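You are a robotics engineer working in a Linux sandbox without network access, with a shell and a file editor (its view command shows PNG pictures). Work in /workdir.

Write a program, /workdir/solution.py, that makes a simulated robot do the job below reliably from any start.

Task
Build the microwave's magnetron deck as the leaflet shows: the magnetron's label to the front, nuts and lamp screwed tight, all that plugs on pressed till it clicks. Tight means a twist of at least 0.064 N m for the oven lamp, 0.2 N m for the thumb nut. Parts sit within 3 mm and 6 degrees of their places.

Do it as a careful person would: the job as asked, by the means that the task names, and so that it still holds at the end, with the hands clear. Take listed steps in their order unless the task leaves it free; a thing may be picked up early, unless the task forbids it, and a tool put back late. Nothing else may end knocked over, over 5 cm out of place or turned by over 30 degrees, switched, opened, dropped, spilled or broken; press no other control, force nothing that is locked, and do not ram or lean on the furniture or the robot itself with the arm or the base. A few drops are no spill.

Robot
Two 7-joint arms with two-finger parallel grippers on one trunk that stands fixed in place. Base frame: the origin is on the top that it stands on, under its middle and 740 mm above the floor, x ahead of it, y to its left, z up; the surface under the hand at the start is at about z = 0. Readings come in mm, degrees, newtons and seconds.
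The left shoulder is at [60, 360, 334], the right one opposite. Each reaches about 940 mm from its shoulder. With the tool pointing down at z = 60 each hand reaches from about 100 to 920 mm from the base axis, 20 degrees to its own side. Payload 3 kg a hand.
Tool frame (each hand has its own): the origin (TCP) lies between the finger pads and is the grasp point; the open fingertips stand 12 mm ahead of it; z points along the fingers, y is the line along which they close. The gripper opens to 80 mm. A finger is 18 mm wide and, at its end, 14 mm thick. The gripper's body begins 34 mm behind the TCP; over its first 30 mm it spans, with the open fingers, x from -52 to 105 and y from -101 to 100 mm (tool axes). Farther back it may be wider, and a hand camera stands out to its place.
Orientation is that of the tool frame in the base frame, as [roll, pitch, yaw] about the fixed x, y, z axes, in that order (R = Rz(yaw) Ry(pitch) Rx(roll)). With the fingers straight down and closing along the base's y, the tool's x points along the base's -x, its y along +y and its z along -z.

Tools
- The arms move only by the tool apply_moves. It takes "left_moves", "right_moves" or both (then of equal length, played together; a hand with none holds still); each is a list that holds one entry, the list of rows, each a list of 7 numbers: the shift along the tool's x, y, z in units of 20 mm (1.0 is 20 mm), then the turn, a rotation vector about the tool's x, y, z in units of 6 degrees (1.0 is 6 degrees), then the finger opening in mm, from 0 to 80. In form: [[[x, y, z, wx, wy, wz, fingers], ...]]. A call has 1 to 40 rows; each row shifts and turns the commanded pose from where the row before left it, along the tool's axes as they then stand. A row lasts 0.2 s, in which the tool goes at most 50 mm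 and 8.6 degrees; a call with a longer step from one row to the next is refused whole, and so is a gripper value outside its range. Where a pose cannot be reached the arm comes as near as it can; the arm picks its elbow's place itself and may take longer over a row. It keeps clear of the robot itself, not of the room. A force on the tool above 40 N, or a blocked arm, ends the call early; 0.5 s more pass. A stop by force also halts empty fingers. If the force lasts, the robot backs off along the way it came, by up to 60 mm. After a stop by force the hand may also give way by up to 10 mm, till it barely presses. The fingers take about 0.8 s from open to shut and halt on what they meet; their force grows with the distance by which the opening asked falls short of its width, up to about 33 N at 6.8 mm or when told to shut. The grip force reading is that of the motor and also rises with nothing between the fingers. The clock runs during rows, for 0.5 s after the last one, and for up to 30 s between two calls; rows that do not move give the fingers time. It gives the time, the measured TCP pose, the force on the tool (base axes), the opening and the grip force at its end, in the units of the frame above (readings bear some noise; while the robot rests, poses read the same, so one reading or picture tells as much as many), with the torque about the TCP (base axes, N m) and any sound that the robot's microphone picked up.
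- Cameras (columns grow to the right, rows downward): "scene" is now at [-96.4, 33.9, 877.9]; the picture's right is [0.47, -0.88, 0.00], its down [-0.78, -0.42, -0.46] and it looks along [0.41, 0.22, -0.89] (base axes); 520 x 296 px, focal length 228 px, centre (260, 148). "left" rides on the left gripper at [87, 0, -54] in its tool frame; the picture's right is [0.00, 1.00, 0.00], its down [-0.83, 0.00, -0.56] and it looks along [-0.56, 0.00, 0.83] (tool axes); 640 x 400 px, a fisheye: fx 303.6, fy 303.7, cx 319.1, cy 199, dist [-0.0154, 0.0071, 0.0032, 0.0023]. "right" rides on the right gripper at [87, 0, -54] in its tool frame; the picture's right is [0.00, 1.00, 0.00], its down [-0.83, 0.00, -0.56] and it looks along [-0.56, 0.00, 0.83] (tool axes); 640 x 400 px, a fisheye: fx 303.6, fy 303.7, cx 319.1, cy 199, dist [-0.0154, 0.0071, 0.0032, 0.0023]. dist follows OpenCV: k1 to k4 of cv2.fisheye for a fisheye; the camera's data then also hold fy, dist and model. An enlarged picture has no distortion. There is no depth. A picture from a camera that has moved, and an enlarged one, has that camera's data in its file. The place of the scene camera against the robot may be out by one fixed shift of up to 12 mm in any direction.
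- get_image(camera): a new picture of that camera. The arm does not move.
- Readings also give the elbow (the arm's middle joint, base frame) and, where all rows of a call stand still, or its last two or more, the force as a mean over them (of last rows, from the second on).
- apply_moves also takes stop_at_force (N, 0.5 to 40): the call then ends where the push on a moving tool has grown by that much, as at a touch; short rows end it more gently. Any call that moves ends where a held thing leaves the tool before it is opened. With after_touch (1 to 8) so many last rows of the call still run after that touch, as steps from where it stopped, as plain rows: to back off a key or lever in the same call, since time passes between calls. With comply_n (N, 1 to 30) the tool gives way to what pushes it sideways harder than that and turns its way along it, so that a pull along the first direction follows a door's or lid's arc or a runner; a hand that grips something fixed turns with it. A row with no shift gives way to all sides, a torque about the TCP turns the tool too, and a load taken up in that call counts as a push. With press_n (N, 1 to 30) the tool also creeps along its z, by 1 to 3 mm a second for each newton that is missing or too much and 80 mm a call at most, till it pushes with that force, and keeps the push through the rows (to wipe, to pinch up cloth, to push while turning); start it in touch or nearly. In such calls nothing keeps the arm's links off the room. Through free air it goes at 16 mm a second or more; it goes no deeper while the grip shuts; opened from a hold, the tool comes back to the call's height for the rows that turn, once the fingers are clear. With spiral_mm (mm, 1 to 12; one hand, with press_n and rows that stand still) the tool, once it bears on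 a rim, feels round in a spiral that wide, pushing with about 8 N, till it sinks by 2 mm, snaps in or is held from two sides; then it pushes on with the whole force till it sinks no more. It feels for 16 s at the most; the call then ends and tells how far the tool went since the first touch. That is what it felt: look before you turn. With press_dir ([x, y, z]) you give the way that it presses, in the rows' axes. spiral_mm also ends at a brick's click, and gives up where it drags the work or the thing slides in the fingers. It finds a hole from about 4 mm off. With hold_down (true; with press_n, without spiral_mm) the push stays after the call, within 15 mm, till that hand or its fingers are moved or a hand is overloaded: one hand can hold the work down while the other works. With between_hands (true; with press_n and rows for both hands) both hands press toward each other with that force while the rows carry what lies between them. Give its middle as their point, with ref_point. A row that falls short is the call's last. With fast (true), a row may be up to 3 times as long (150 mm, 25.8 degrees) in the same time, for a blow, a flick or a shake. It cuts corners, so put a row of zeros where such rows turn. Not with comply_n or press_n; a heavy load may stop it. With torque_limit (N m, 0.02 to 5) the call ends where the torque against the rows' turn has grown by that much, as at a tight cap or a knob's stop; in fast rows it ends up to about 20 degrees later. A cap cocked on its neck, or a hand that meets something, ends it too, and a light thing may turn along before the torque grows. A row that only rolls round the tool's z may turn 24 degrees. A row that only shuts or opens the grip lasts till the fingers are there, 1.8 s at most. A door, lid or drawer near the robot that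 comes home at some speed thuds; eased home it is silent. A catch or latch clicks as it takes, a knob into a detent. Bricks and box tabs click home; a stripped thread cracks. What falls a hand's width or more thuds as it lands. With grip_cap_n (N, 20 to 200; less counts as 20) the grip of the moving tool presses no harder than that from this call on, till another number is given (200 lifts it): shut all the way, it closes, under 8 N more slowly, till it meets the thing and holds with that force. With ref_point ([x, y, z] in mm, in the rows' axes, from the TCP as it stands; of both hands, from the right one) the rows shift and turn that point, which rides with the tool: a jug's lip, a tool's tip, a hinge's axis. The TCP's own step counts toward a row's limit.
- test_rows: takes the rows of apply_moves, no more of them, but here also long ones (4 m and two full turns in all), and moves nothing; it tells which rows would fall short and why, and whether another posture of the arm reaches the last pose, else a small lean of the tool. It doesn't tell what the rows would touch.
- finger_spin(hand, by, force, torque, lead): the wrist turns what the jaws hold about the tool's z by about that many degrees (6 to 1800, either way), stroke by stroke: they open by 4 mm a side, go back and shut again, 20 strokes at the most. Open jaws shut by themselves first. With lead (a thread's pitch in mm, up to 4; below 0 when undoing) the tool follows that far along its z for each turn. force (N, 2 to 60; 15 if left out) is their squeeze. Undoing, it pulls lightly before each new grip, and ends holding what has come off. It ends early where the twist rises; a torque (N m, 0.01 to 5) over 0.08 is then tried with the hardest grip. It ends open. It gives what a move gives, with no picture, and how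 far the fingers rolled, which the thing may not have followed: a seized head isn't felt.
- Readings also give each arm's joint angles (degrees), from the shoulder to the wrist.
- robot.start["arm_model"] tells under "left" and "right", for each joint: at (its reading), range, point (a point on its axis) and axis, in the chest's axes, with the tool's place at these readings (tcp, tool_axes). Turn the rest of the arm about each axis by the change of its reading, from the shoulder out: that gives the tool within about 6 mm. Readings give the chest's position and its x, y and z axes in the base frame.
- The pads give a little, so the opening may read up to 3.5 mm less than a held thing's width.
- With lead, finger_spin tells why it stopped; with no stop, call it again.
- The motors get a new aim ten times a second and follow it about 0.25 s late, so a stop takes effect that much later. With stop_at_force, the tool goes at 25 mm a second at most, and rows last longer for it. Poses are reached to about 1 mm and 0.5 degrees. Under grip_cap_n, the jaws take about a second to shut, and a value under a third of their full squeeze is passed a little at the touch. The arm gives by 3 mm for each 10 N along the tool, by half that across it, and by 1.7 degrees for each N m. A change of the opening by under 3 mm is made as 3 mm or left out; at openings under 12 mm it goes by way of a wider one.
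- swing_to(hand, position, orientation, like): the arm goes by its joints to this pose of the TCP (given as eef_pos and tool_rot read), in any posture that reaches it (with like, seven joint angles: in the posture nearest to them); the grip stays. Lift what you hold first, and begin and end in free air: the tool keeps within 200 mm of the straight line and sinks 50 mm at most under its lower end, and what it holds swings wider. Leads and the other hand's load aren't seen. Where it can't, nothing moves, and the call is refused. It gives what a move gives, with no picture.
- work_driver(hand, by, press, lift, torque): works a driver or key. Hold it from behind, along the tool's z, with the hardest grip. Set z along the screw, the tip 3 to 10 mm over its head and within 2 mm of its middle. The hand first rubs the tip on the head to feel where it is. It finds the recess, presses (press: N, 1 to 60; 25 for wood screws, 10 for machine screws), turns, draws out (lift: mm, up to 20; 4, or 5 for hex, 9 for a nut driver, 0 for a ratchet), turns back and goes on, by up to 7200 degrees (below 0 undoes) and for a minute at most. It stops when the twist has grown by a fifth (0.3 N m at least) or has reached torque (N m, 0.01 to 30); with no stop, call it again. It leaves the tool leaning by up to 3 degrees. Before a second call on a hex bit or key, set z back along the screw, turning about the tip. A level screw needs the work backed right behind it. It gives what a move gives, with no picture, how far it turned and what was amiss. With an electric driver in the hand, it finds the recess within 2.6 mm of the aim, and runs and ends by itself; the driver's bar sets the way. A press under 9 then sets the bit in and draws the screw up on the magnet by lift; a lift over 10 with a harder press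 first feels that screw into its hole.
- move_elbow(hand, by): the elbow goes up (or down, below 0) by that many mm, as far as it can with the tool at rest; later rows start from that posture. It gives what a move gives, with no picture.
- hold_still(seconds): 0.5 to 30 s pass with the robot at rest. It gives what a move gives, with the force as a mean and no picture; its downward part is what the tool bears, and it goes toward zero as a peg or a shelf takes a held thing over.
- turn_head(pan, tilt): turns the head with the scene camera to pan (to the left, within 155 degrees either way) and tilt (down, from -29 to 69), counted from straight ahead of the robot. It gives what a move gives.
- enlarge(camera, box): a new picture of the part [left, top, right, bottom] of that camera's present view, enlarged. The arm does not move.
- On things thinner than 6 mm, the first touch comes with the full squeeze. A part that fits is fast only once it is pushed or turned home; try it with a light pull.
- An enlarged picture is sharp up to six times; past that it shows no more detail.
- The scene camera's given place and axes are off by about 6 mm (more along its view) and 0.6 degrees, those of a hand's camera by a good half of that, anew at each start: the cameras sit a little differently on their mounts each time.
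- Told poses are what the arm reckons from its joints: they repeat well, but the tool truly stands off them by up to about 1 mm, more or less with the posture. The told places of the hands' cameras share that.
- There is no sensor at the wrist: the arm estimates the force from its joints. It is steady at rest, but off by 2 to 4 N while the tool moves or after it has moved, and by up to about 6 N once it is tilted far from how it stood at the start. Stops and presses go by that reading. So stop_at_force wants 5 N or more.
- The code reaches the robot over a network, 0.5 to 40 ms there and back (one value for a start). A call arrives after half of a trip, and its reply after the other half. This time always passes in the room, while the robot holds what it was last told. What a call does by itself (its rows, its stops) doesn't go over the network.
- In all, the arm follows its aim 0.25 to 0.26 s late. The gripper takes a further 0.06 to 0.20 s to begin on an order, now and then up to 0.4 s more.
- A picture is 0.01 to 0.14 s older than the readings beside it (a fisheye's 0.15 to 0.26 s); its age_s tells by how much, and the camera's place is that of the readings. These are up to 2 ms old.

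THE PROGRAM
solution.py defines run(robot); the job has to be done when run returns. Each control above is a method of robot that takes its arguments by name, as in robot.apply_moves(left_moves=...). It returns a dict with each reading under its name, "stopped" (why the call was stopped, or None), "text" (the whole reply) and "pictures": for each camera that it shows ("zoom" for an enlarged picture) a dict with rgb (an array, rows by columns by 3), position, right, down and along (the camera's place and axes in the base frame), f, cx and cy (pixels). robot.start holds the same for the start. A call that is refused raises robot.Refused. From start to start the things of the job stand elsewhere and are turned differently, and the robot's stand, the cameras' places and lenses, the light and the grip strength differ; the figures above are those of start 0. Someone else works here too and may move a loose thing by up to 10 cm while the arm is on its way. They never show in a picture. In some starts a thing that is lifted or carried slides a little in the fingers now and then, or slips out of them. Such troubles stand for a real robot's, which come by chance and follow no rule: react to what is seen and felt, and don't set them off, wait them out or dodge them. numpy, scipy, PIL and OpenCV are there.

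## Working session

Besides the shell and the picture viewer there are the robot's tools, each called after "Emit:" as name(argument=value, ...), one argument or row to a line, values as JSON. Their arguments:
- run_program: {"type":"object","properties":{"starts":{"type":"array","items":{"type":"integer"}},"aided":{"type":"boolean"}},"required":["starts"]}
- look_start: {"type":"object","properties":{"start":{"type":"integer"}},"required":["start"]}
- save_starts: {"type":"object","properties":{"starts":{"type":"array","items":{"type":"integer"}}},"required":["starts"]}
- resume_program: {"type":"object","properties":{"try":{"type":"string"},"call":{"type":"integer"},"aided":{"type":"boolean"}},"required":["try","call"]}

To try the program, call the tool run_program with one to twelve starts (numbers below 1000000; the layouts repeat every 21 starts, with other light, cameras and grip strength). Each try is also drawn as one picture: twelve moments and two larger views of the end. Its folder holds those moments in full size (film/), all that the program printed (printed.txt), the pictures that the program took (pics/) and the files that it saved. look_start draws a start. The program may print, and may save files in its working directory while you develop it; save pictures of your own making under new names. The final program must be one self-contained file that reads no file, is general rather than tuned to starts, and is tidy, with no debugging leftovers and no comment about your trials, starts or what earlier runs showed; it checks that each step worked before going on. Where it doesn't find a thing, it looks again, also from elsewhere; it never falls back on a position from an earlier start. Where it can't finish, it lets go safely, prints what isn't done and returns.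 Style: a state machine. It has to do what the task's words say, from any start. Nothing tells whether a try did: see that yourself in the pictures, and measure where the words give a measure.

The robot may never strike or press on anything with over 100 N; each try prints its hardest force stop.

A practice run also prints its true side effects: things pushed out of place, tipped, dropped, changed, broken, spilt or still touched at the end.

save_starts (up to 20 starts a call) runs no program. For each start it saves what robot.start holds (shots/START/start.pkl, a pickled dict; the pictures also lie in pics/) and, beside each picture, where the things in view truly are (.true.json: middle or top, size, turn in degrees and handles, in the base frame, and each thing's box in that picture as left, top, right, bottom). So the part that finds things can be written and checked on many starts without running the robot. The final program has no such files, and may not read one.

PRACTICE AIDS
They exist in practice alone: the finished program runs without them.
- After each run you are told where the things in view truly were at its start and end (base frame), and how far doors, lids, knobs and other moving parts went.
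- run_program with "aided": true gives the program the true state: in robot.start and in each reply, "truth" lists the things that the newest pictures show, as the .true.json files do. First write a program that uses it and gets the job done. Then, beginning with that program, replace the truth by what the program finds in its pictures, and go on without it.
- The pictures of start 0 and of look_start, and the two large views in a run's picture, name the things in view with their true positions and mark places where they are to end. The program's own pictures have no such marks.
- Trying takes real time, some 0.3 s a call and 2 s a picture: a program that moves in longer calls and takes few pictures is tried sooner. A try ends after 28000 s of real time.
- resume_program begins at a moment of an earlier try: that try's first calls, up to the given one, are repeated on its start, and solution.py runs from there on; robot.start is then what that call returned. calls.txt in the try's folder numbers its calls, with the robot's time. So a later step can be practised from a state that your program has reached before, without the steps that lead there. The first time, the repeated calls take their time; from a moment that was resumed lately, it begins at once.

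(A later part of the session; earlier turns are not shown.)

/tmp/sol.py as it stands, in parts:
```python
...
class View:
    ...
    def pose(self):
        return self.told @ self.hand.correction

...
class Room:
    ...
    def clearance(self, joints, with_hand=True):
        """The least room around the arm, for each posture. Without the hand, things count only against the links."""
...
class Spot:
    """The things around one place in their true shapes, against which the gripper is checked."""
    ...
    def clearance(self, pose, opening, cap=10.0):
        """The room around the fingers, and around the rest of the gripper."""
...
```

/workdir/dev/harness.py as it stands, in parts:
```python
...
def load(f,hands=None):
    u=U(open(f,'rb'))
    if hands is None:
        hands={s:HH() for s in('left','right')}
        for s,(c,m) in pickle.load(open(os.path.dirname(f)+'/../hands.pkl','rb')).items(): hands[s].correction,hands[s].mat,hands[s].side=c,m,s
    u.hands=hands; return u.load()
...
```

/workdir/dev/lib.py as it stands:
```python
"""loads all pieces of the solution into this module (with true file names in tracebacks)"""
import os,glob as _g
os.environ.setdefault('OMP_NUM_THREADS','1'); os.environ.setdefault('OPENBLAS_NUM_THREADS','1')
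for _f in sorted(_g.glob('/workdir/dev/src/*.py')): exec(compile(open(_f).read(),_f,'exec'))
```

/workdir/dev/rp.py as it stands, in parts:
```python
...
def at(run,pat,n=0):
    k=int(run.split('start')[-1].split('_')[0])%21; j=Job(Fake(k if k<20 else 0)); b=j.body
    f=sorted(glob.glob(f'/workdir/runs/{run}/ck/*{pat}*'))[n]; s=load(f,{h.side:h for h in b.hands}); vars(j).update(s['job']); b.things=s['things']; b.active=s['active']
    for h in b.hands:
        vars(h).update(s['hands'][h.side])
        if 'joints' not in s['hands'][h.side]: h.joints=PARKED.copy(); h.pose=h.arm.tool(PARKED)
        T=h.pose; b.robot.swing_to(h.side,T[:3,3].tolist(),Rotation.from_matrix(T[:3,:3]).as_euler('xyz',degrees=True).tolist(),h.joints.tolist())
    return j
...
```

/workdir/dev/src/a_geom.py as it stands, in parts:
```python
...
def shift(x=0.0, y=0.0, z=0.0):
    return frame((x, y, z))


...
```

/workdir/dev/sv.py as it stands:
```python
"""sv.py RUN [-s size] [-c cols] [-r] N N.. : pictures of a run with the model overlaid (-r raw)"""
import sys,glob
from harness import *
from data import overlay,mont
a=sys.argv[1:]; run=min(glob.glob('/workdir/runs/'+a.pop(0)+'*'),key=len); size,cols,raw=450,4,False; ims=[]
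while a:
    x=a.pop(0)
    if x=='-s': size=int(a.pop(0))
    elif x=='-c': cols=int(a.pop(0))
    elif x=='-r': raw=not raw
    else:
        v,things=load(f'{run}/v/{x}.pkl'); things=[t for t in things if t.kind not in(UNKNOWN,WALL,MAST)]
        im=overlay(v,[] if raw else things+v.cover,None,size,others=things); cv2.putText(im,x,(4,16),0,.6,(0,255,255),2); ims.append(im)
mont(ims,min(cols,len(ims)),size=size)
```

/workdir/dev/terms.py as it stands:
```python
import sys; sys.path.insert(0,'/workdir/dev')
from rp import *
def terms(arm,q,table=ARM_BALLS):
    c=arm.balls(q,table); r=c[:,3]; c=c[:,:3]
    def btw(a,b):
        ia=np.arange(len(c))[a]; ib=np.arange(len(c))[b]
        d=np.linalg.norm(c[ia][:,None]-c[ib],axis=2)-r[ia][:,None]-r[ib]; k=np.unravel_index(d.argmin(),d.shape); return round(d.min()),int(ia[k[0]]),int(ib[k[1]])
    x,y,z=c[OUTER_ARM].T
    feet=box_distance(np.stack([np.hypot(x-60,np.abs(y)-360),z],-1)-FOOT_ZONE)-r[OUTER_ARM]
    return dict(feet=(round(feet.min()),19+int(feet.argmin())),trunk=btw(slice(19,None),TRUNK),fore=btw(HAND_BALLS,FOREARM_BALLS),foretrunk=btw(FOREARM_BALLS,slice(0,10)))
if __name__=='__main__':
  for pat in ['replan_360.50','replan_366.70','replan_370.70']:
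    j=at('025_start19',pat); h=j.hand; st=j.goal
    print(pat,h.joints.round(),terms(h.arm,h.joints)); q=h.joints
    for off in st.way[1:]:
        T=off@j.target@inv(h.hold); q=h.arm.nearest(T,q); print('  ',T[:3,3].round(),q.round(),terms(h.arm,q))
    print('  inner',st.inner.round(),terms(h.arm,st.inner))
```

```bash
cd /workdir/runs; for d in 01[5-9]* 02*; do [ -f $d/log.txt ] && sed 's/ *\[v[0-9]*\]//g; s/ real [0-9]* cpu [0-9]*//' $d/log.txt | awk -v d=$d '/^[a-z_]+ -?[0-9]+ /{st=$1" "$2" "$3; t=$4} /TRUE/{pl=l; l=$0; sub(/.*TRUE/,"",l)} /SETBACK.*slipped/{sl=1; print d,st,t,"SLIP"} /^settle/{sl=0;n=0} /SETBACK.*not where/{if(!sl&&!n++) print d,st,t,l}' ; done | sed 's/  */ /g' | cut -c1-130
```

```text
020_start1 pick 4 wheel t=1194.90 [130. 615. 14.] yaw -169.0 tilt 0 mine [ 60.6 -53.6 0.2] 
020_start1 carry 4 wheel t=1262.90 SLIP
021_start1 pick 0 grommet t=136.90 SLIP
021_start4 pick 0 gasket t=136.30 SLIP
021_start4 carry 0 gasket t=244.10 SLIP
021_start5 pick 1 boot t=205.50 [ 325. -221. 10.] yaw 109.0 tilt 90 mine [ 77.4 -18.9 0.7] yaw -70
024_start0 pick 2 gasket t=346.70 SLIP
024_start0 pick 3 magnetron t=472.10 SLIP
024_start0 carry 6 nut t=1038.30 SLIP
024_start10 study 3 magnetron t=558.50 [356. 358. 55.] yaw 90.0 tilt 90 mine [-31.5 -80.6 166.3] yaw -96
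024_start18 pick 0 grommet t=193.60 [ 207. -183. 11.] yaw 23.0 tilt 40 mine [0.2 0.1 1.3] 
026_start24 carry 2 gasket t=373.40 SLIP
026_start24 pick 4 motor t=564.70 [175. 99. 27.] yaw 6.0 tilt 0 mine [-57.4 -19.4 -0.6] yaw 6
026_start24 pick 13 relay t=2271.30 [351. 79. 32.] yaw 88.0 tilt 24 mine [-4.3 1.1 -5.7] yaw 119
026_start28 carry 2 gasket t=475.80 SLIP
026_start28 carry 11 duct t=2094.70 SLIP
026_start32 pick 0 grommet t=195.30 [ 119. -131. 6.] yaw -39.0 tilt 0 mine [ 0.5 -0.8 0.1] 
026_start37 pick 1 grommet t=285.40 [ 78. -92. 6.] yaw 144.0 tilt 0 mine [ 0.4 -1.5 0.2] 
026_start38 pick 1 grommet t=268.10 [ 492. -190. 6.] yaw 110.0 tilt 0 mine [-72.8 21.7 -0.1] 
026_start38 study 15 capacitor t=2285.10 [576. -30. 16.] yaw 79.0 tilt 90 mine [-64.5 30.5 36.6] yaw 25
```

```bash
cd /workdir/runs; sed 's/ real [0-9]* cpu [0-9]*//' 026_start32/log.txt | awk '/^study 0 /{f=1} f' | head -24 | cut -c1-130; sed 's/ real [0-9]* cpu [0-9]*//' 026_start38/log.txt | awk '/^study 14 /{f=1} /^study 15/{exit} f' | cut -c1-150 | head -14;  grep -n '40 N' 026_start{38,37,28,23}/texts.txt | grep -v 'stops so far: 1, the hardest at 40 N$' | grep -v 'as much as was asked\|torque' | awk -F: '!s[$1]++' | cut -c1-330
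```

```text
study 0 grommet t=170.30
  [v21]  [v22]  study 0.76 [0.8 0.7] [ 120. -132.    6.] [-0. -0.  1.]
  TRUE [ 119. -131.    6.] yaw -39.0 tilt 0 mine [ 0.5 -0.8  0.1] 
plan 0 grommet t=195.30
  plan 6.5 left lean 0 width 19 direct True open 33 33 way 2 2
pick 0 grommet t=195.30
  [v23]  part 0.73 share 1.00 [0.4 0.1 0.2] [0.5 0. ]
  [v24]  part 0.00 share 1.00  at [ 119.2 -131.8   49.8] [-0.7  1.1  0.9]
SETBACK the grommet is not where it was
recover 0 grommet t=213.10
study 0 grommet t=216.00
  [v25]  [v26]  at [  98.2 -133.4  140.1] [ 0.3  1.8 -0.1]
SETBACK the grommet is not where it was
recover 0 grommet t=228.90
search 0 grommet t=228.90
  [v27]  [v28]study 0 grommet t=239.40
  [v29]  [v30]  study 0.78 [0.6 0.9] [  26. -139.    6.] [-0.  0.  1.]
  TRUE [  26. -139.    6.] yaw -90.0 tilt 0 mine [ 0.1 -0.5  0.3] 
plan 0 grommet t=249.40
  plan 7.4 left lean 18 width 19 direct True open 33 33 way 2 2
pick 0 grommet t=249.40
  REFUSED swing_to swing_to was refused: it found no way there; nothing moved [  52.   24.   32.  144.  -35.    1. -185.] from [  
  [v31]  part 0.74 share 1.00 [-0.2 -0.   0.1] [0.2 0.1]
  [v32]  part 0.75 share 1.00 [-0.1  0.1  0.1] [0.2 0. ]
study 14 fuse t=2230.80
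  [v166]  [v167]  study 0.71 [1.5 0.2] [479.  64.  21.] [-0.   -0.18  0.98]
    next to nut tray 0.69 0.18 [ 1.1 -0.   0.5]
    next to capacitor 0.71 0.13 [ 1.2 -0.2  0.4]
  TRUE [479.  65.  21.] yaw -90.0 tilt 9 mine [ 0.2 -0.8  0.4] 
plan 14 fuse t=2245.80
  plan 7.5 right lean 0 width 10 direct True open 24 24 way 2 2
pick 14 fuse t=2245.80
  [v168]  part 0.75 share 1.00 [ 0.6 -0.2  0. ] [0.6 0.2]
  [v169]  part 0.76 share 1.00 [ 0.2 -0.1  0.1] [0.2 0.1]
  gripped 8.8 of 10.0 [0.5 0.4]
carry 14 fuse t=2262.50
  [v170]  in hand 0.54 (0.54, next 0.40) [-0.4 -0.7 -0.5] [ 1.8 -0.  -0.4]  base 0.65 0.65 w192 [ 0.4 -0.6  0.2] [-0.05 -0.04 -0.04]
insert 14 fuse t=2271.10
026_start38/texts.txt:627:1196.10 apply_moves {'stop_at_force': 10} | stops so far: 1, the hardest at 40 N / stopped in row 4 (right hand): the force on the tool passed its limit at 40 N (the readings are from after the stop); the commanded pose is now the measured one
026_start37/texts.txt:197:370.50 apply_moves {'stop_at_force': 10} | stops so far: 1, the hardest at 40 N / stopped in row 8 (left hand): the force on the tool passed its limit at 40 N (the readings are from after the stop); the commanded pose is now the measured one
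026_start28/texts.txt:81:146.30 apply_moves {} | stops so far: 1, the hardest at 40 N / stopped in row 22 (right hand): the force on the tool passed its limit at 40 N (the readings are from after the stop); the commanded pose is now the measured one
026_start23/texts.txt:80:147.40 apply_moves {} | stops so far: 1, the hardest at 40 N / stopped in row 17 (right hand): the force on the tool passed its limit at 40 N (the readings are from after the stop); the commanded pose is now the measured one
```

```bash
cd /workdir/dev; python3 sv.py 026_start38 -s 300 -c 4 166 167 168 169 171 172 173 174; sed 's/ real [0-9]* cpu [0-9]*//; s/ *\[v[0-9]*\]//g' ../runs/026_start38/log.txt | awk '/t=11[5-9][0-9]|t=12[0-2]/{f=1} /t=12[3-9]/{exit} f' | cut -c1-150 | head -14; sed -n '622,630p' ../runs/026_start38/texts.txt | cut -c1-100;  sed 's/ real [0-9]* cpu [0-9]*//; s/ *\[v[0-9]*\]//g' ../runs/026_start37/log.txt | awk '/t=3[4-9][0-9]/{f=1} /t=3[89]/{exit} f' | cut -c1-150 | head -14; grep -h 'stud\|pull' ../runs/026_start{23,28}/log.txt | cut -c1-200
```

```text
check 6 nut t=1155.40
  check 0.57 share 0.95  base 0.66 0.66 w55 [-1.6  0.4  0.4] [ 0.08  0.01 -0.  ]
  verdict [ 0.2 -0.2 -0.1] [-0.6 -0.4  0. ] True
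  TRUE [408. 336.  50.] yaw -35.0 tilt 0 mine [ 0.1 -0.4 -0. ] 
settle 6 nut t=1158.80
study 7 nut t=1158.80
  study 0.65 [2.4 1.3] [ 350. -154.   14.] [-0.01 -0.    1.  ]
    next to nut 0.57 0.34 [-0.7  1.5  0.1]
  TRUE [ 351. -154.   16.] yaw -80.0 tilt 0 mine [-1.1  0.2 -1.7] 
plan 7 nut t=1174.60
  plan 3.1 right lean 0 width 25.5 direct True open 40 40 way 2 2
pick 7 nut t=1174.60
  part 0.68 share 1.00 [ 1.9 -1.   0.3] [2.1 0.3]
  part 0.66 share 1.00 [0.1 0.  0.3] [0.3 0.1]
1192.60 apply_moves {'stop_at_force': 10} | 
1193.60 hold_still {'seconds': 0.5} | 
1193.60 enlarge {'camera': 'right', 'box': [259, 222, 373, 336]} | 5.05 times; it has an f, cx and c
1193.60 test_rows {} | every row is in reach
1194.50 apply_moves {'stop_at_force': 10} | 
1196.10 apply_moves {'stop_at_force': 10} | stops so far: 1, the hardest at 40 N / stopped in row 4 
1197.20 apply_moves {'grip_cap_n': 200} | stops so far: 1, the hardest at 40 N
1198.60 apply_moves {'stop_at_force': 20} | stops so far: 1, the hardest at 40 N
1199.90 apply_moves {} | stops so far: 1, the hardest at 40 N
plan 1 grommet t=342.00
  plan 12.2 left lean -32 width 19 direct True open 33 33 way 2 2
pick 1 grommet t=342.00
  part 0.75 share 1.00 [ 1.1 -2.1 -0.6] [2.4 0. ]
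  part 0.81 share 1.00 [-0.2  0.1 -0.2] [0.3 0. ]
  gripped 17.2 of 19.0 [0.7 0.2]
carry 1 grommet t=374.40
  in hand 0.72 (0.72, next 0.53) [-0.6  0.  -0.6] [-0.2  1.1  0.1]  base 0.54 0.55 w360 [-0.3 -1.3 -0.3] [ 0.02 -0.16  0.08]
  pull [ 29. -21.   0.] [260.  50.  30.]
  stud right 0 5.9 [ 13.9 -10.9  -0.7] [-1. -1.  1.]
  pull [ 0. -0.  0.] [274.  39.  30.]
study 0 grommet t=167.50 real 252 cpu 32
  [v21]  [v22]  study 0.67 [1.8 0.8] [  37. -176.    5.] [-0.01 -0.    1.  ]
study 1 grommet t=248.90 real 367 cpu 47
  [v29]  [v30]  study 0.72 [2.3 2.1] [ 482. -420.    6.] [ 0. -0.  1.]
study 2 gasket t=307.70 real 504 cpu 54
  [v37]  [v38]  study 0.68 [2.4 0.2] [474. 173.  18.] [0. 0. 1.]
study 3 magnetron t=363.40 real 632 cpu 69
  [v45]  [v46]  study 0.52 [0.8 0.1] [280. 342.  65.] [-0. -0.  1.]
study 4 motor t=439.60 real 754 cpu 79
  [v53]  [v54]  study 0.53 [0.5 0.1] [ 180. -222.   27.] [0. 0. 1.]
study 5 nut t=505.30 real 858 cpu 87
  [v61]  [v62]  study 0.63 [0.3 2.3] [ 297. -310.   16.] [-0.01 -0.    1.  ]
study 6 nut t=820.30 real 1405 cpu 127
  [v73]  [v74]  study 0.60 [1.1 2.3] [ 359. -309.   16.] [-0.01  0.01  1.  ]
study 7 nut t=1134.10 real 1879 cpu 148
  [v85]  [v86]  study 0.62 [1.3 1.1] [ 300. -365.   16.] [ 0. -0.  1.]
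study 8 nut t=1440.70 real 2390 cpu 161
  [v97]  [v98]  study 0.62 [1.1 1.6] [ 341. -384.   15.] [-0.01 -0.01  1.  ]
study 9 lid t=1738.40 real 2904 cpu 172
  [v109]  [v110]  study 0.59 [2.  0.6] [474. 248.  18.] [-0.  0.  1.]
study 10 cutout t=1803.80 real 2992 cpu 180
  [v118]  [v119]  study 0.57 [1.3 1. ] [407.  88.   8.] [-1.   -0.09 -0.01]
  [v122]  in hand 0.62 (0.62, next 0.45) [ 1.8 -0.2 -0.6] [ 0.2  0.5 -0. ]study 10 cutout t=1881.40 real 3117 cpu 222
  [v123]  [v124]  study 0.57 [3.7 0.7] [447.  62.   8.] [-1.    0.04 -0.  ]
study 11 duct t=1952.20 real 3207 cpu 232
  [v132]  [v133]  study 0.53 [0.5 0.1] [302. 458.  50.] [0. 0. 1.]
study 12 wheel t=2032.70 real 3309 cpu 248
  [v140]  [v141]  study 0.73 [1. 1.] [472. 507.  14.] [-0.  0.  1.]
study 13 relay t=2093.50 real 3394 cpu 255
  [v148]  [v149]  study 0.77 [1.7 2.3] [ 506. -313.   14.] [-0.   -1.   -0.01]
  [v152]  in hand 0.49 (0.49, next 0.34) [-0.4 -0.3  0.1] [-0.2 -3.1 -0.3]study 13 relay t=2158.70 real 3467 cpu 265
  [v153]  [v154]  study 0.73 [4.2 0.2] [ 590. -397.   13.] [-0. -1.  0.]
study 14 fuse t=2227.80 real 3592 cpu 273
  [v162]  [v163]  study 0.73 [0.6 0.8] [455. -99.  21.] [-0.    0.08  1.  ]
study 15 capacitor t=2288.50 real 3679 cpu 282
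  [v170]  [v171]  study 0.49 [1.2 0.8] [ 430. -325.   45.] [-0. -0.  1.]
study 16 boot t=2357.50 real 3762 cpu 290
  [v178]  [v179]  study 0.66 [1.8 0.4] [398. 140.   9.] [0.   0.01 1.  ]
study 17 lamp t=2422.40 real 3855 cpu 298
  [v186]  [v187]  study 0.67 [3.4 1.6] [492. 391.  20.] [-1.   -0.01 -0.05]
  [v190]  in hand 0.64 (0.64, next 0.46) [-0.4 -0.1 -0.6] [ 0.2 -0.1  0.3]study 17 lamp t=2505.50 real 3961 cpu 335
  [v191]  [v192]  study 0.72 [ 4.9 16.2] [555. 537.  13.] [-1.    0.05 -0.05]
  [v195]  in hand 0.61 (0.61, next 0.44) [-0.8  0.2 -0.4] [-0.   0.4 -0.4]study 17 lamp t=2583.30 real 4047 cpu 368
  [v196]  [v197]  study 0.69 [ 5.3 16.1] [252. 666.  13.] [-1.   -0.02 -0.05]
  [v200]  in hand 0.63 (0.63, next 0.45) [-0.5 -0.1  0. ] [ 0.5  0.3 -0.5]study 17 lamp t=2657.00 real 4135 cpu 404
  [v201]  [v202]  study 0.71 [ 4.9 16.4] [475. 561.  14.] [-1.   -0.04 -0.05]
  [v205]  in hand 0.63 (0.63, next 0.45) [-0.5 -0.1 -0.1] [-0.2 -0.2  0.4]study 17 lamp t=2729.80 real 4218 cpu 439
  [v206]  [v207]  study 0.72 [ 7.3 16. ] [474. 554.  14.] [-1.   -0.03 -0.04]
  [v210]  in hand 0.54 (0.54, next 0.38) [-0.6  0.3 -0.6] [-0.1 -0.1 -0.1]study 17 lamp t=2802.40 real 4309 cpu 473
  [v211]  [v212]  study 0.73 [ 4.7 16.1] [155. 682.  14.] [-1.   -0.01 -0.05]
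  [v215]  in hand 0.61 (0.61, next 0.44) [-0.3  0.1  0.3] [ 0.5 -0.  -0.6]study 17 lamp t=2871.30 real 4416 cpu 508
  [v216]  [v217]  study 0.75 [ 5.9 15.5] [315. 619.  14.] [-1.    0.02 -0.04]
  [v220]  in hand 0.54 (0.54, next 0.38) [-1.   0.2 -0.2] [-0.4 -0.1  0.4]study 17 lamp t=2941.20 real 4526 cpu 546
  [v221]  [v222]  study 0.71 [ 4.5 16.3] [214. 563.  14.] [-1.    0.02 -0.05]
  [v225]  in hand 0.57 (0.57, next 0.41) [-0.7  0.  -0.1] [-0.9 -0.2  1.1]study 17 lamp t=3012.40 real 4642 cpu 593
  [v226]  [v227]  study 0.69 [ 5.1 16.8] [471. 565.  13.] [-1.   -0.03 -0.05]
  [v230]  in hand 0.62 (0.62, next 0.45) [ 0.1 -0.1  0.1] [ 0.3 -0.1 -0.2]study 17 lamp t=3082.00 real 4742 cpu 626
  [v231]  [v232]  study 0.70 [ 4.2 16.4] [474. 560.  14.] [-1.   -0.   -0.06]
  [v235]  in hand 0.58 (0.58, next 0.41) [-0.8  0.2 -0.3] [-0.4 -0.4  0.1]study 17 lamp t=3154.20 real 4853 cpu 659
  [v236]  [v237]  study 0.74 [ 4.8 15.7] [353. 524.  14.] [-1.   -0.   -0.04]
  pull [ 32. -27.   0.] [252.  55.  30.]
  stud right 0 5.8 [ 22.  -20.1  -1.2] [-2.  2.  0.]
  pull [ 0. -0.  0.] [274.  35.  30.]
study 0 grommet t=169.80 real 246 cpu 32
  [v21]  [v22]  study 0.78 [0.5 1.3] [ 100. -209.    7.] [-0. -0.  1.]
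study 1 grommet t=238.80 real 337 cpu 41
  [v29]  [v30]  study 0.75 [0.5 0.4] [ 152. -270.    6.] [-0.  0.  1.]
study 1 grommet t=254.00 real 358 cpu 47
  [v31]  [v32]  study 0.75 [0.3 0.1] [ 152. -270.    7.] [-0.  0.  1.]
study 1 grommet t=268.30 real 380 cpu 54
  [v33]  [v34]  study 0.77 [0.3 0.1] [ 152. -270.    7.] [-0.  0.  1.]
study 1 grommet t=296.10 real 443 cpu 61
  [v36]  [v37]  study 0.77 [0.2 0.2] [ 152. -270.    7.] [ 0. -0.  1.]
study 1 grommet t=336.80 real 520 cpu 72
  [v39]  [v40]  study 0.77 [0.8 0.3] [ 153. -270.    6.] [ 0. -0.  1.]
study 1 grommet t=355.40 real 560 cpu 80
  [v41]  [v42]  study 0.78 [0.2 0. ] [ 153. -270.    6.] [ 0. -0.  1.]
study 2 gasket t=429.90 real 701 cpu 90
  [v49]  [v50]  study 0.70 [0.7 0.2] [446. 192.  19.] [0. 0. 1.]
study 2 gasket t=478.00 real 774 cpu 103
  [v53]  [v54]  study 0.69 [6.3 6.2] [292. 151.  41.] [-0.05 -0.09  0.99]
study 3 magnetron t=536.10 real 868 cpu 120
  [v61]  [v62]  study 0.58 [1.1 0.1] [288. 369.  65.] [-0. -0.  1.]
study 4 motor t=614.10 real 977 cpu 130
  [v69]  [v70]  study 0.56 [1.1 0.2] [ 309. -229.   27.] [-0. -0.  1.]
study 5 nut t=674.50 real 1061 cpu 138
  [v77]  [v78]  study 0.64 [1.1 1.8] [ 253. -343.   16.] [-0.01 -0.    1.  ]
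study 6 nut t=994.70 real 1548 cpu 174
  [v89]  [v90]  study 0.66 [1.1 0.6] [ 313. -353.   16.] [-0.01  0.    1.  ]
study 7 nut t=1327.50 real 2061 cpu 189
  [v102]  study 0.63 [0.9 0.6] [ 226. -407.   16.] [-0.01 -0.    1.  ]
study 7 nut t=1350.00 real 2084 cpu 195
  [v103]  [v104]  study 0.65 [0.4 0.1] [ 226. -407.   16.] [-0.01 -0.    1.  ]
study 8 nut t=1664.20 real 2578 cpu 216
  [v115]  [v116]  study 0.65 [2.  0.8] [ 304. -409.   16.] [-0.01  0.    1.  ]
study 9 lid t=1954.20 real 3069 cpu 229
  [v127]  [v128]  study 0.60 [0.8 1.1] [519. 346.  16.] [-0.06  0.09  0.99]
study 10 cutout t=2003.20 real 3142 cpu 237
  [v135]  [v136]  study 0.59 [1.6 3.1] [441. 291.  17.] [-1.   -0.04 -0.01]
study 11 duct t=2061.00 real 3222 cpu 245
  [v143]  [v144]  study 0.55 [0.9 0.3] [415. 573.  50.] [0. 0. 1.]
study 11 duct t=2094.70 real 3265 cpu 250
  [v147]  [v148]  study 0.56 [1.1 0.2] [413. 571.  50.] [0. 0. 1.]
study 12 wheel t=2171.70 real 3357 cpu 259
  [v156]  [v157]  study 0.74 [0.4 0.7] [215. 482.  14.] [-0.  0.  1.]
study 13 relay t=2237.90 real 3458 cpu 276
  [v164]  [v165]  study 0.70 [1.2 0.2] [422.  62.  14.] [ 0.01 -1.    0.  ]
  [v168]  in hand 0.78 (0.78, next 0.43) [ 0.3 -0.8 -0.6] [ 0.2 -0.1 -0.3]study 13 relay t=2297.60 real 3530 cpu 293
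  [v169]  [v170]  study 0.72 [1.2 0.2] [331. 581.  14.] [ 0. -1.  0.]
study 13 relay t=2371.70 real 3664 cpu 301
  [v178]  [v179]  study 0.82 [2.2 5.2] [ 246. -128.   37.] [-0.    0.13  0.99]
study 14 fuse t=2428.60 real 3755 cpu 309
  [v186]  [v187]  study 0.71 [0.4 0.2] [ 457. -115.   22.] [ 0.01 -0.07  1.  ]
study 15 capacitor t=2481.60 real 3840 cpu 316
  [v194]  [v195]  study 0.56 [1.2 0.4] [ 445. -268.   53.] [ 0. -0.  1.]
study 16 boot t=2545.90 real 3931 cpu 324
  [v202]  [v203]  study 0.69 [1.3 0.8] [ 483. -364.    9.] [-0.01  0.01  1.  ]
study 17 lamp t=2596.30 real 4005 cpu 331
  [v211]  [v212]  study 0.51 [1.4 2.9] [453. 392.  36.] [-0.01  0.    1.  ]
```

View /tmp/m.png

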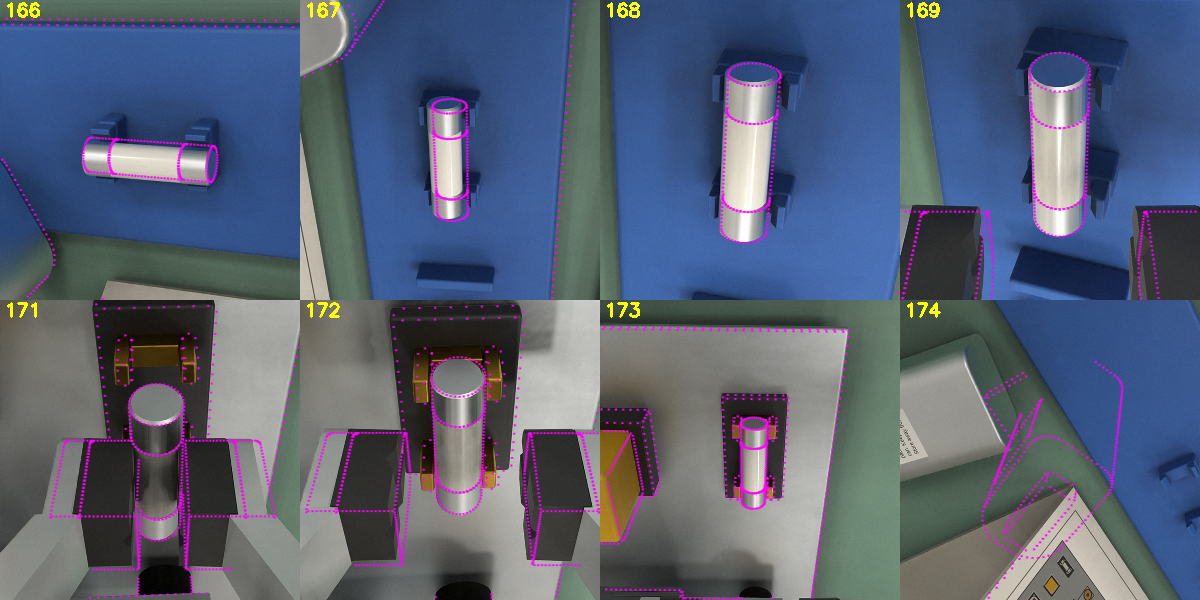

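```bash
cd /workdir/dev; cat > /tmp/t3.py <<'E'
import sys; sys.path[:0]=['/workdir/dev']
from terms import *
j=at('026_start38','pick_2245.80'); b=j.body; T=j.source.at@j.grip.tool; print(T.round(2), j.source.opening)
for t in b.things:
    if t.kind in (LEAFLET,CAPACITOR):
        sp=Spot([t],T[:3,3]); sp.planes[0,3]=1000
        print(t.kind.name,t.pose[:3,3].round(),[np.round(sp.clearance(shift(z=z)@T,24,20),1).tolist() for z in(0,10,20,40,60)])
import harness
for i in (166,167,168,169,170,174): v=harness.load(f'/workdir/runs/026_start38/v/{i}.pkl')[0]; print(i,v.cover[0].pose[:3,3].round(),v.cover[0].pose[:3,0].round(2),v.cover[0].pose[:3,2].round(2),v.hand.side)
E
python3 /tmp/t3.py; awk '$1>2230 && $1<2290' ../runs/026_start38/texts.txt | sed 's/stops so far: 1, the hardest at 40 N//' | grep -v 'hold_still\|enlarge\|test_rows' | cut -c1-120 | grep -v '| *$' ; ls ../runs/026_start38/pics | wc -l;  ls ../runs/026_start38/pics | tail -3; ls ../runs/026_start38 ../runs/026_start38/film
```

```text
[[ -0.    -0.97   0.26 476.34]
 [ -1.     0.    -0.    64.19]
 [  0.    -0.26  -0.97  32.01]
 [  0.     0.     0.     1.  ]] 24
leaflet [530. 250.   0.] [[20.0, 12.2], [20.0, 17.2], [20.0, 20.0], [20.0, 20.0], [20.0, 20.0]]
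capacitor [511.   1.   8.] [[20.0, 14.4], [20.0, 16.5], [20.0, 20.0], [20.0, 20.0], [20.0, 20.0]]
166 [482. 116. 155.] [-0.99  0.1   0.06] [-0.09 -0.35 -0.93] right
167 [459.  48. 162.] [-0.03 -1.   -0.05] [ 0.13  0.05 -0.99] right
168 [472.  64. 112.] [-0. -1.  0.] [ 0.26 -0.   -0.97] right
169 [471.  64.  51.] [-0. -1.  0.] [ 0.26 -0.   -0.97] right
170 [254.  68. 108.] [-0.05 -1.    0.  ] [ 0. -0. -1.] right
174 [476. -16. 222.] [-0.52 -0.85 -0.05] [ 0.14 -0.02 -0.99] right
2276.10 apply_moves {'stop_at_force': 8.0} |  / stopped in row 8 (right hand): the force on the tool changed by as much 
2278.30 apply_moves {'press_n': 20, 'press_dir': [-0.0, -0.045362988129253747, 0.9989705697907149]} | heard: snap / 
400
994_zoom.png
999_zoom.json
999_zoom.png
../runs/026_start38:
calls.txt
ck
film
film.png
hands.pkl
lens.pkl
log.txt
pics
printed.txt
solution.py
texts.txt
v

../runs/026_start38/film:
00_0s.png
01_50s.png
02_136s.png
03_214s.png
04_338s.png
05_529s.png
06_825s.png
07_1023s.png
08_1267s.png
09_1563s.png
10_2025s.png
11_2480s.png
```

```bash
cd /workdir/runs; grep -h '^  stud \|^  pull' 02[456]*/log.txt | grep -B1 stud | grep -v '^--' | paste - - | sed 's/  */ /g' | cut -c1-170; cd ../dev; python3 sv.py 026_start23 -s 480 -c 2 19 20
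```

```text
 pull [ 36. -21. 0.] [279. 250. 29.]	 stud right 0 5.9 [ 23. -14.6 -0.4] [-20. 10. -0.] [ 36.4 -21.9 -0.3] [-19. 10. 0.] [ 36.4 -21.8 -0.3] [-9. 0. -0.]
 pull [42. 0. 0.] [265. 163. 29.]	 stud right 0 5.9 [11.7 1. -1.7] [ 1. 2. -2.]
 pull [30. -3. 0.] [277. 163. 29.]	 stud right 0 5.9 [17.8 -0.2 -2.7] [-26. 0. -1.] [31.2 -2.4 -0.9] [-20. 2. -1.] [31.2 -2.4 -0.9] [-6. 7. -1.]
 pull [ 30. -30. 0.] [284. 255. 29.]	 stud right 0 5.7 [ 19.3 -23.1 0.6] [-18. 15. 0.] [ 28.9 -29.9 -0.2] [-21. 13. 8.] [ 30.4 -31.3 -0.2] [-10. -8. 6.]
 pull [ 36. -21. 0.] [292. 135. 29.]	 stud right 0 5.8 [ 25.3 -15.5 -0.9] [-21. 11. 0.] [ 36.5 -22.1 -1.4] [-22. 8. 0.] [ 36.5 -22.1 -1.4] [-9. -0. 0.]
 pull [ 36. -21. 0.] [279. 250. 29.]	 stud right 0 5.9 [ 24.3 -14.9 -0.1] [-19. 9. 1.] [ 34.8 -20.7 -0.2] [-22. 8. 0.] [ 34.8 -20.7 -0.2] [-13. -0. 1.]
 pull [ 34. -24. 0.] [269. 69. 29.]	 stud right 0 5.9 [ 26.8 -19.3 0.1] [-17. 13. 1.] [ 34.7 -24.5 -0.1] [-12. 13. 1.] [ 34.7 -24.5 -0.1] [-3. 3. 1.]
 pull [ 16. -13. 0.] [269. 99. 29.]	 stud right 0 5.7 [ 7.4 -7.1 -0.3] [-13. 14. 3.] [ 15.4 -14.1 -0.8] [-18. 9. 2.] [ 15.5 -14.1 -0.8] [-9. -0. 3.]
 pull [ 30. -30. 0.] [284. 255. 29.]	 stud right 0 5.7 [ 18.5 -22. 0.7] [-22. 11. 9.] [ 29.3 -30.5 0.6] [-19. 11. 0.] [ 29.3 -30.5 0.6] [-12. 0. 2.]
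 pull [ 36. -21. 0.] [292. 135. 29.]	 stud right 0 5.8 [ 25.9 -16.6 -1.4] [-19. 10. -2.] [ 36.2 -22.5 -1.3] [-21. 6. -1.] [ 36.2 -22.5 -1.3] [-8. -0. -1.]
 pull [ 29. -21. 0.] [260. 50. 30.]	 stud right 0 5.9 [ 13.9 -10.9 -0.7] [-1. -1. 1.]
 pull [ 30. -30. 0.] [306. 274. 30.]	 stud right 0 5.8 [ 19.5 -22.9 0.1] [-17. 16. -1.] [ 28.3 -30.2 0.1] [-18. 16. -1.] [ 28.3 -30.2 0. ] [-12. 2. 2.]
 pull [ 27. -32. 0.] [296. 155. 29.]	 stud right 0 5.8 [ 17.9 -24.8 -0.1] [-16. 14. 1.] [ 25.8 -32.3 -0.3] [-18. 12. 0.] [ 25.8 -32.3 -0.2] [-12. -0. 2.]
 pull [ 32. -27. 0.] [252. 55. 30.]	 stud right 0 5.8 [ 22. -20.1 -1.2] [-2. 2. 0.]
 pull [ 27. -32. 0.] [306. 278. 29.]	 stud right 0 5.8 [ 16. -24.4 0.4] [-15. 15. -0.] [ 25.4 -31.8 -0.3] [-18. 14. -1.] [ 25.4 -31.8 -0.3] [-13. -4. 4.]
 pull [ 34. -24. 0.] [268. 69. 30.]	 stud right 0 5.8 [ 26. -19.2 -1.7] [-18. 10. 0.] [ 34.5 -24.7 -2. ] [-17. 12. -2.] [ 34.6 -24.8 -2. ] [-4. 3. -1.]
 pull [ 21. -36. 0.] [297. 147. 30.]	 stud right 0 5.9 [ 12.8 -27.2 0.7] [-16. 17. -0.] [ 20.6 -37. 0.3] [-11. 18. -6.] [ 20.7 -37.2 0.3] [-11. 1. 2.]
 pull [ 29. -16. 0.] [310. 232. 30.]	 stud right 0 5.9 [ 16.6 -10.8 -0.4] [-24. 12. 1.] [ 29.5 -18. -0.4] [-22. 6. 1.] [ 29.5 -18. -0.4] [-11. 2. 1.]
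 pull [ 18. -38. 0.] [313. 266. 29.]	 stud right 0 5.8 [ 9.7 -30.2 0.9] [-11. 20. 0.] [ 16.2 -38.7 0.8] [-14. 19. -1.] [ 16.3 -38.6 0.8] [-15. -4. 5.]
```

View /tmp/m.png

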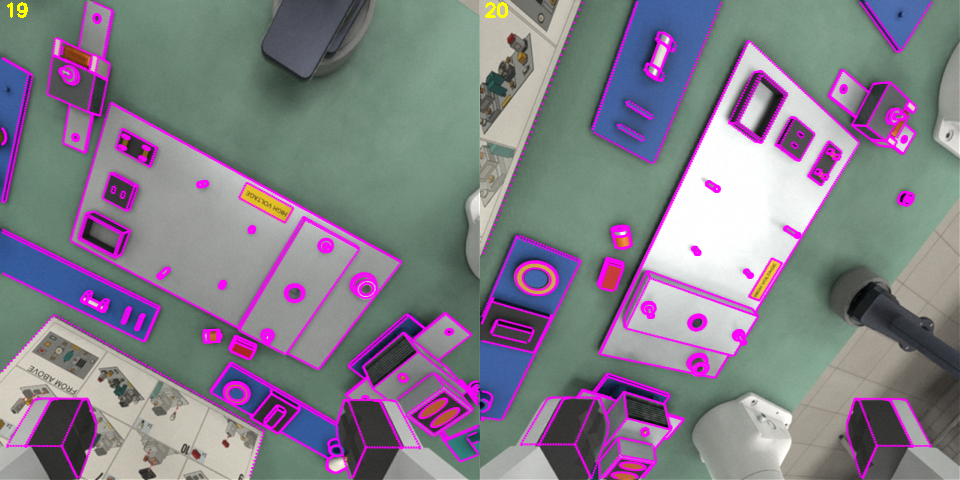

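```bash
cd /workdir/dev; python3 sv.py 026_start23 -s 400 -c 3 186 187 188; cd ../runs; for d in 024* 025* 026*; do sed 's/ *\[v[0-9]*\]//g; s/ real [0-9]* cpu [0-9]*//' $d/log.txt | awk -v d=$d '/^[a-z_]+ -?[0-9]+ /{k=$3} /down to/{sub(/.*down to /,""); a[k]=a[k]" "$1} /spiral to/{a[k]=a[k]"s"$3} /pressed to/{a[k]=a[k]"p"$3} END{for(k in a) if(k~/lid|cutout|boot|wheel|fuse/) print k,a[k]}'; done | sort | awk '{k=$1; $1=""; r[k]=r[k]" |"$0} END{for(k in r) print k, r[k]}'
```

```text
wheel  | 0.3p-0.8 | 0.4p-0.8 | 0.6p0.1p-0.6 | 0.8p-0.5 | 0.9p-0.5 | 1.0p-0.2 | 1.3p-0.1 | 1.4p-0.4 | 1.4p0.1 | 1.6p0.1 | 8.6 0.9p-0.6
lid  | 0.7p-0.5 | 0.8p-0.5 | 1.0p-0.1 | 1.0p-0.3 | 1.1p-0.3 | 1.3p0.0 | 1.4p0.4 | 1.5p0.2 | 1.8p0.3 | 7.1 -0.2 | 7.6 0.9p-0.5 | 7.7 1.3p-0.1 | 8.0 1.3p0.2
cutout  | -0.0p-1.0 | -0.0p-1.1 | -0.1p-1.6 | 0.7p-0.8 | 1.2p-0.2 | 1.6p0.2 | 2.0p-1.7 | 2.1p-1.7 | 3.2p-1.3 | 4.6 4.5s1.8p0.3 | 4.7 5.4s0.2 | 6.6 6.8s3.2p2.0 | 8.1 8.2s2.7p0.9
boot  | 1.7p0.3 | 1.8p0.5 | 10.4 10.4s1.2 | 10.4 11.0s11.1 11.5s3.8p2.3 | 11.1 10.2s1.3 | 2.0p0.7 | 2.1p0.7 | 2.3p-0.2 | 2.9p0.9 | 9.4 9.1s0.1 | 9.7 2.0p0.8 | 9.9 2.2p1.3
fuse  | 0.6 | 1.1 | 1.5p-0.2 | 2.1p-0.4 | 2.3p0.1 | 2.6p0.4 | 2.9p-0.1 | 3.2p-0.9 | 3.3p0.1 | 3.7p-0.3
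```

View /tmp/m.png

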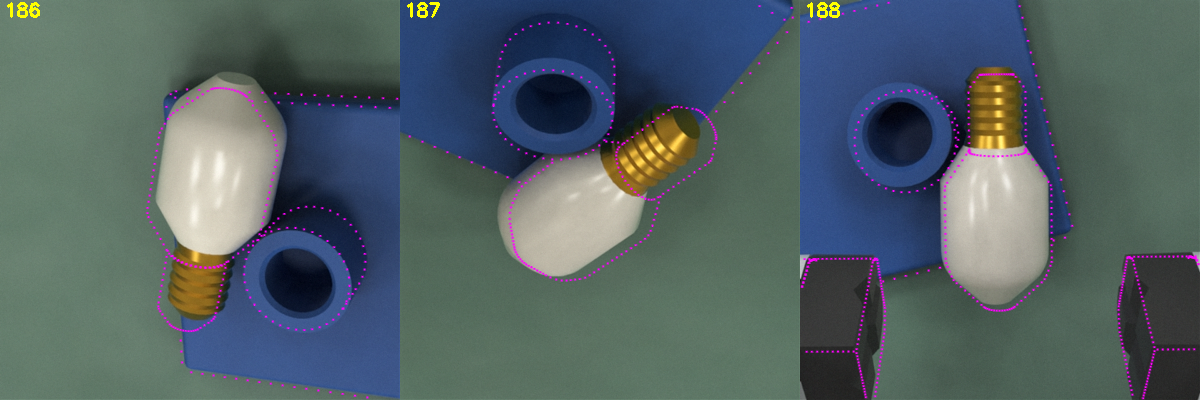

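```bash
cd /workdir/dev; wc -l src/*.py; cat src/g_steps.py
```

```text
   265 src/a_geom.py
   207 src/b_shapes.py
   212 src/c_fit.py
   284 src/c_search.py
   275 src/d_arm.py
   291 src/e_body.py
   265 src/f_plan.py
    42 src/g_steps.py
   643 src/h_job.py
  2484 total
# ---------------------------------------------------------------------------
# The leaflet's steps
# ---------------------------------------------------------------------------

@dataclass(eq=False)
class Step:
    """A part goes on its base at `seat` (in the base's frame).

    entry: the height over the seat at which the two first meet.  bearing: the height at which it stops when rightly
    aimed and not pushed.  clicks: it is pressed home.  twist, lead: the torque in N m to which it is screwed, and its
    thread's pitch.  fast: it has clicked or come tight.
    """
    kind: Kind
    base: Kind
    seat: np.ndarray
    entry: float
    bearing: float = 1.0
    clicks: bool = False
    twist: float = 0.0
    lead: float = 0.0
    part: Thing = None
    fast: bool = False


def leaflet_steps():
    return [*[Step(GROMMET, DECK, shift(65, 68 * side, 12), 32) for side in BOTH],
            Step(GASKET, DECK, shift(-110, 0, 36), 4, 2),
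            Step(MAGNETRON, DECK, shift(-110, 0, 40.3), 20),
            Step(MOTOR, DECK, shift(65, 0, 24), 20),
            *[Step(NUT, DECK, shift(-110, 75 * side, 43.3), 15.3, 5.5, twist=0.2, lead=1) for side in BOTH],
            *[Step(NUT, DECK, shift(65, 68 * side, 27.8), 16.2, 5.5, twist=0.2, lead=1) for side in BOTH],
            Step(LID, MAGNETRON, shift(-16, 0, 77), 8, clicks=True),
            Step(CUTOUT, MAGNETRON, shift(30, 0, 55), 6, clicks=True),
            Step(DUCT, DECK, shift(-18, 0, 12), 15),
            Step(WHEEL, MOTOR, shift(0, 0, 39.6), 14, clicks=True),
            Step(RELAY, DECK, shift(165, -5, 24), 8, 6, clicks=True),
            Step(FUSE, DECK, shift(165, -66, 25.3), 6, 2.5, clicks=True),
            Step(CAPACITOR, DECK, shift(165, 60, 12), 22),
            Step(BOOT, CAPACITOR, shift(0, 0, 79), 10, clicks=True),
            Step(LAMP, DECK, shift(-190, -50, 16), 16, 9.4, twist=0.064, lead=2.8)]
```

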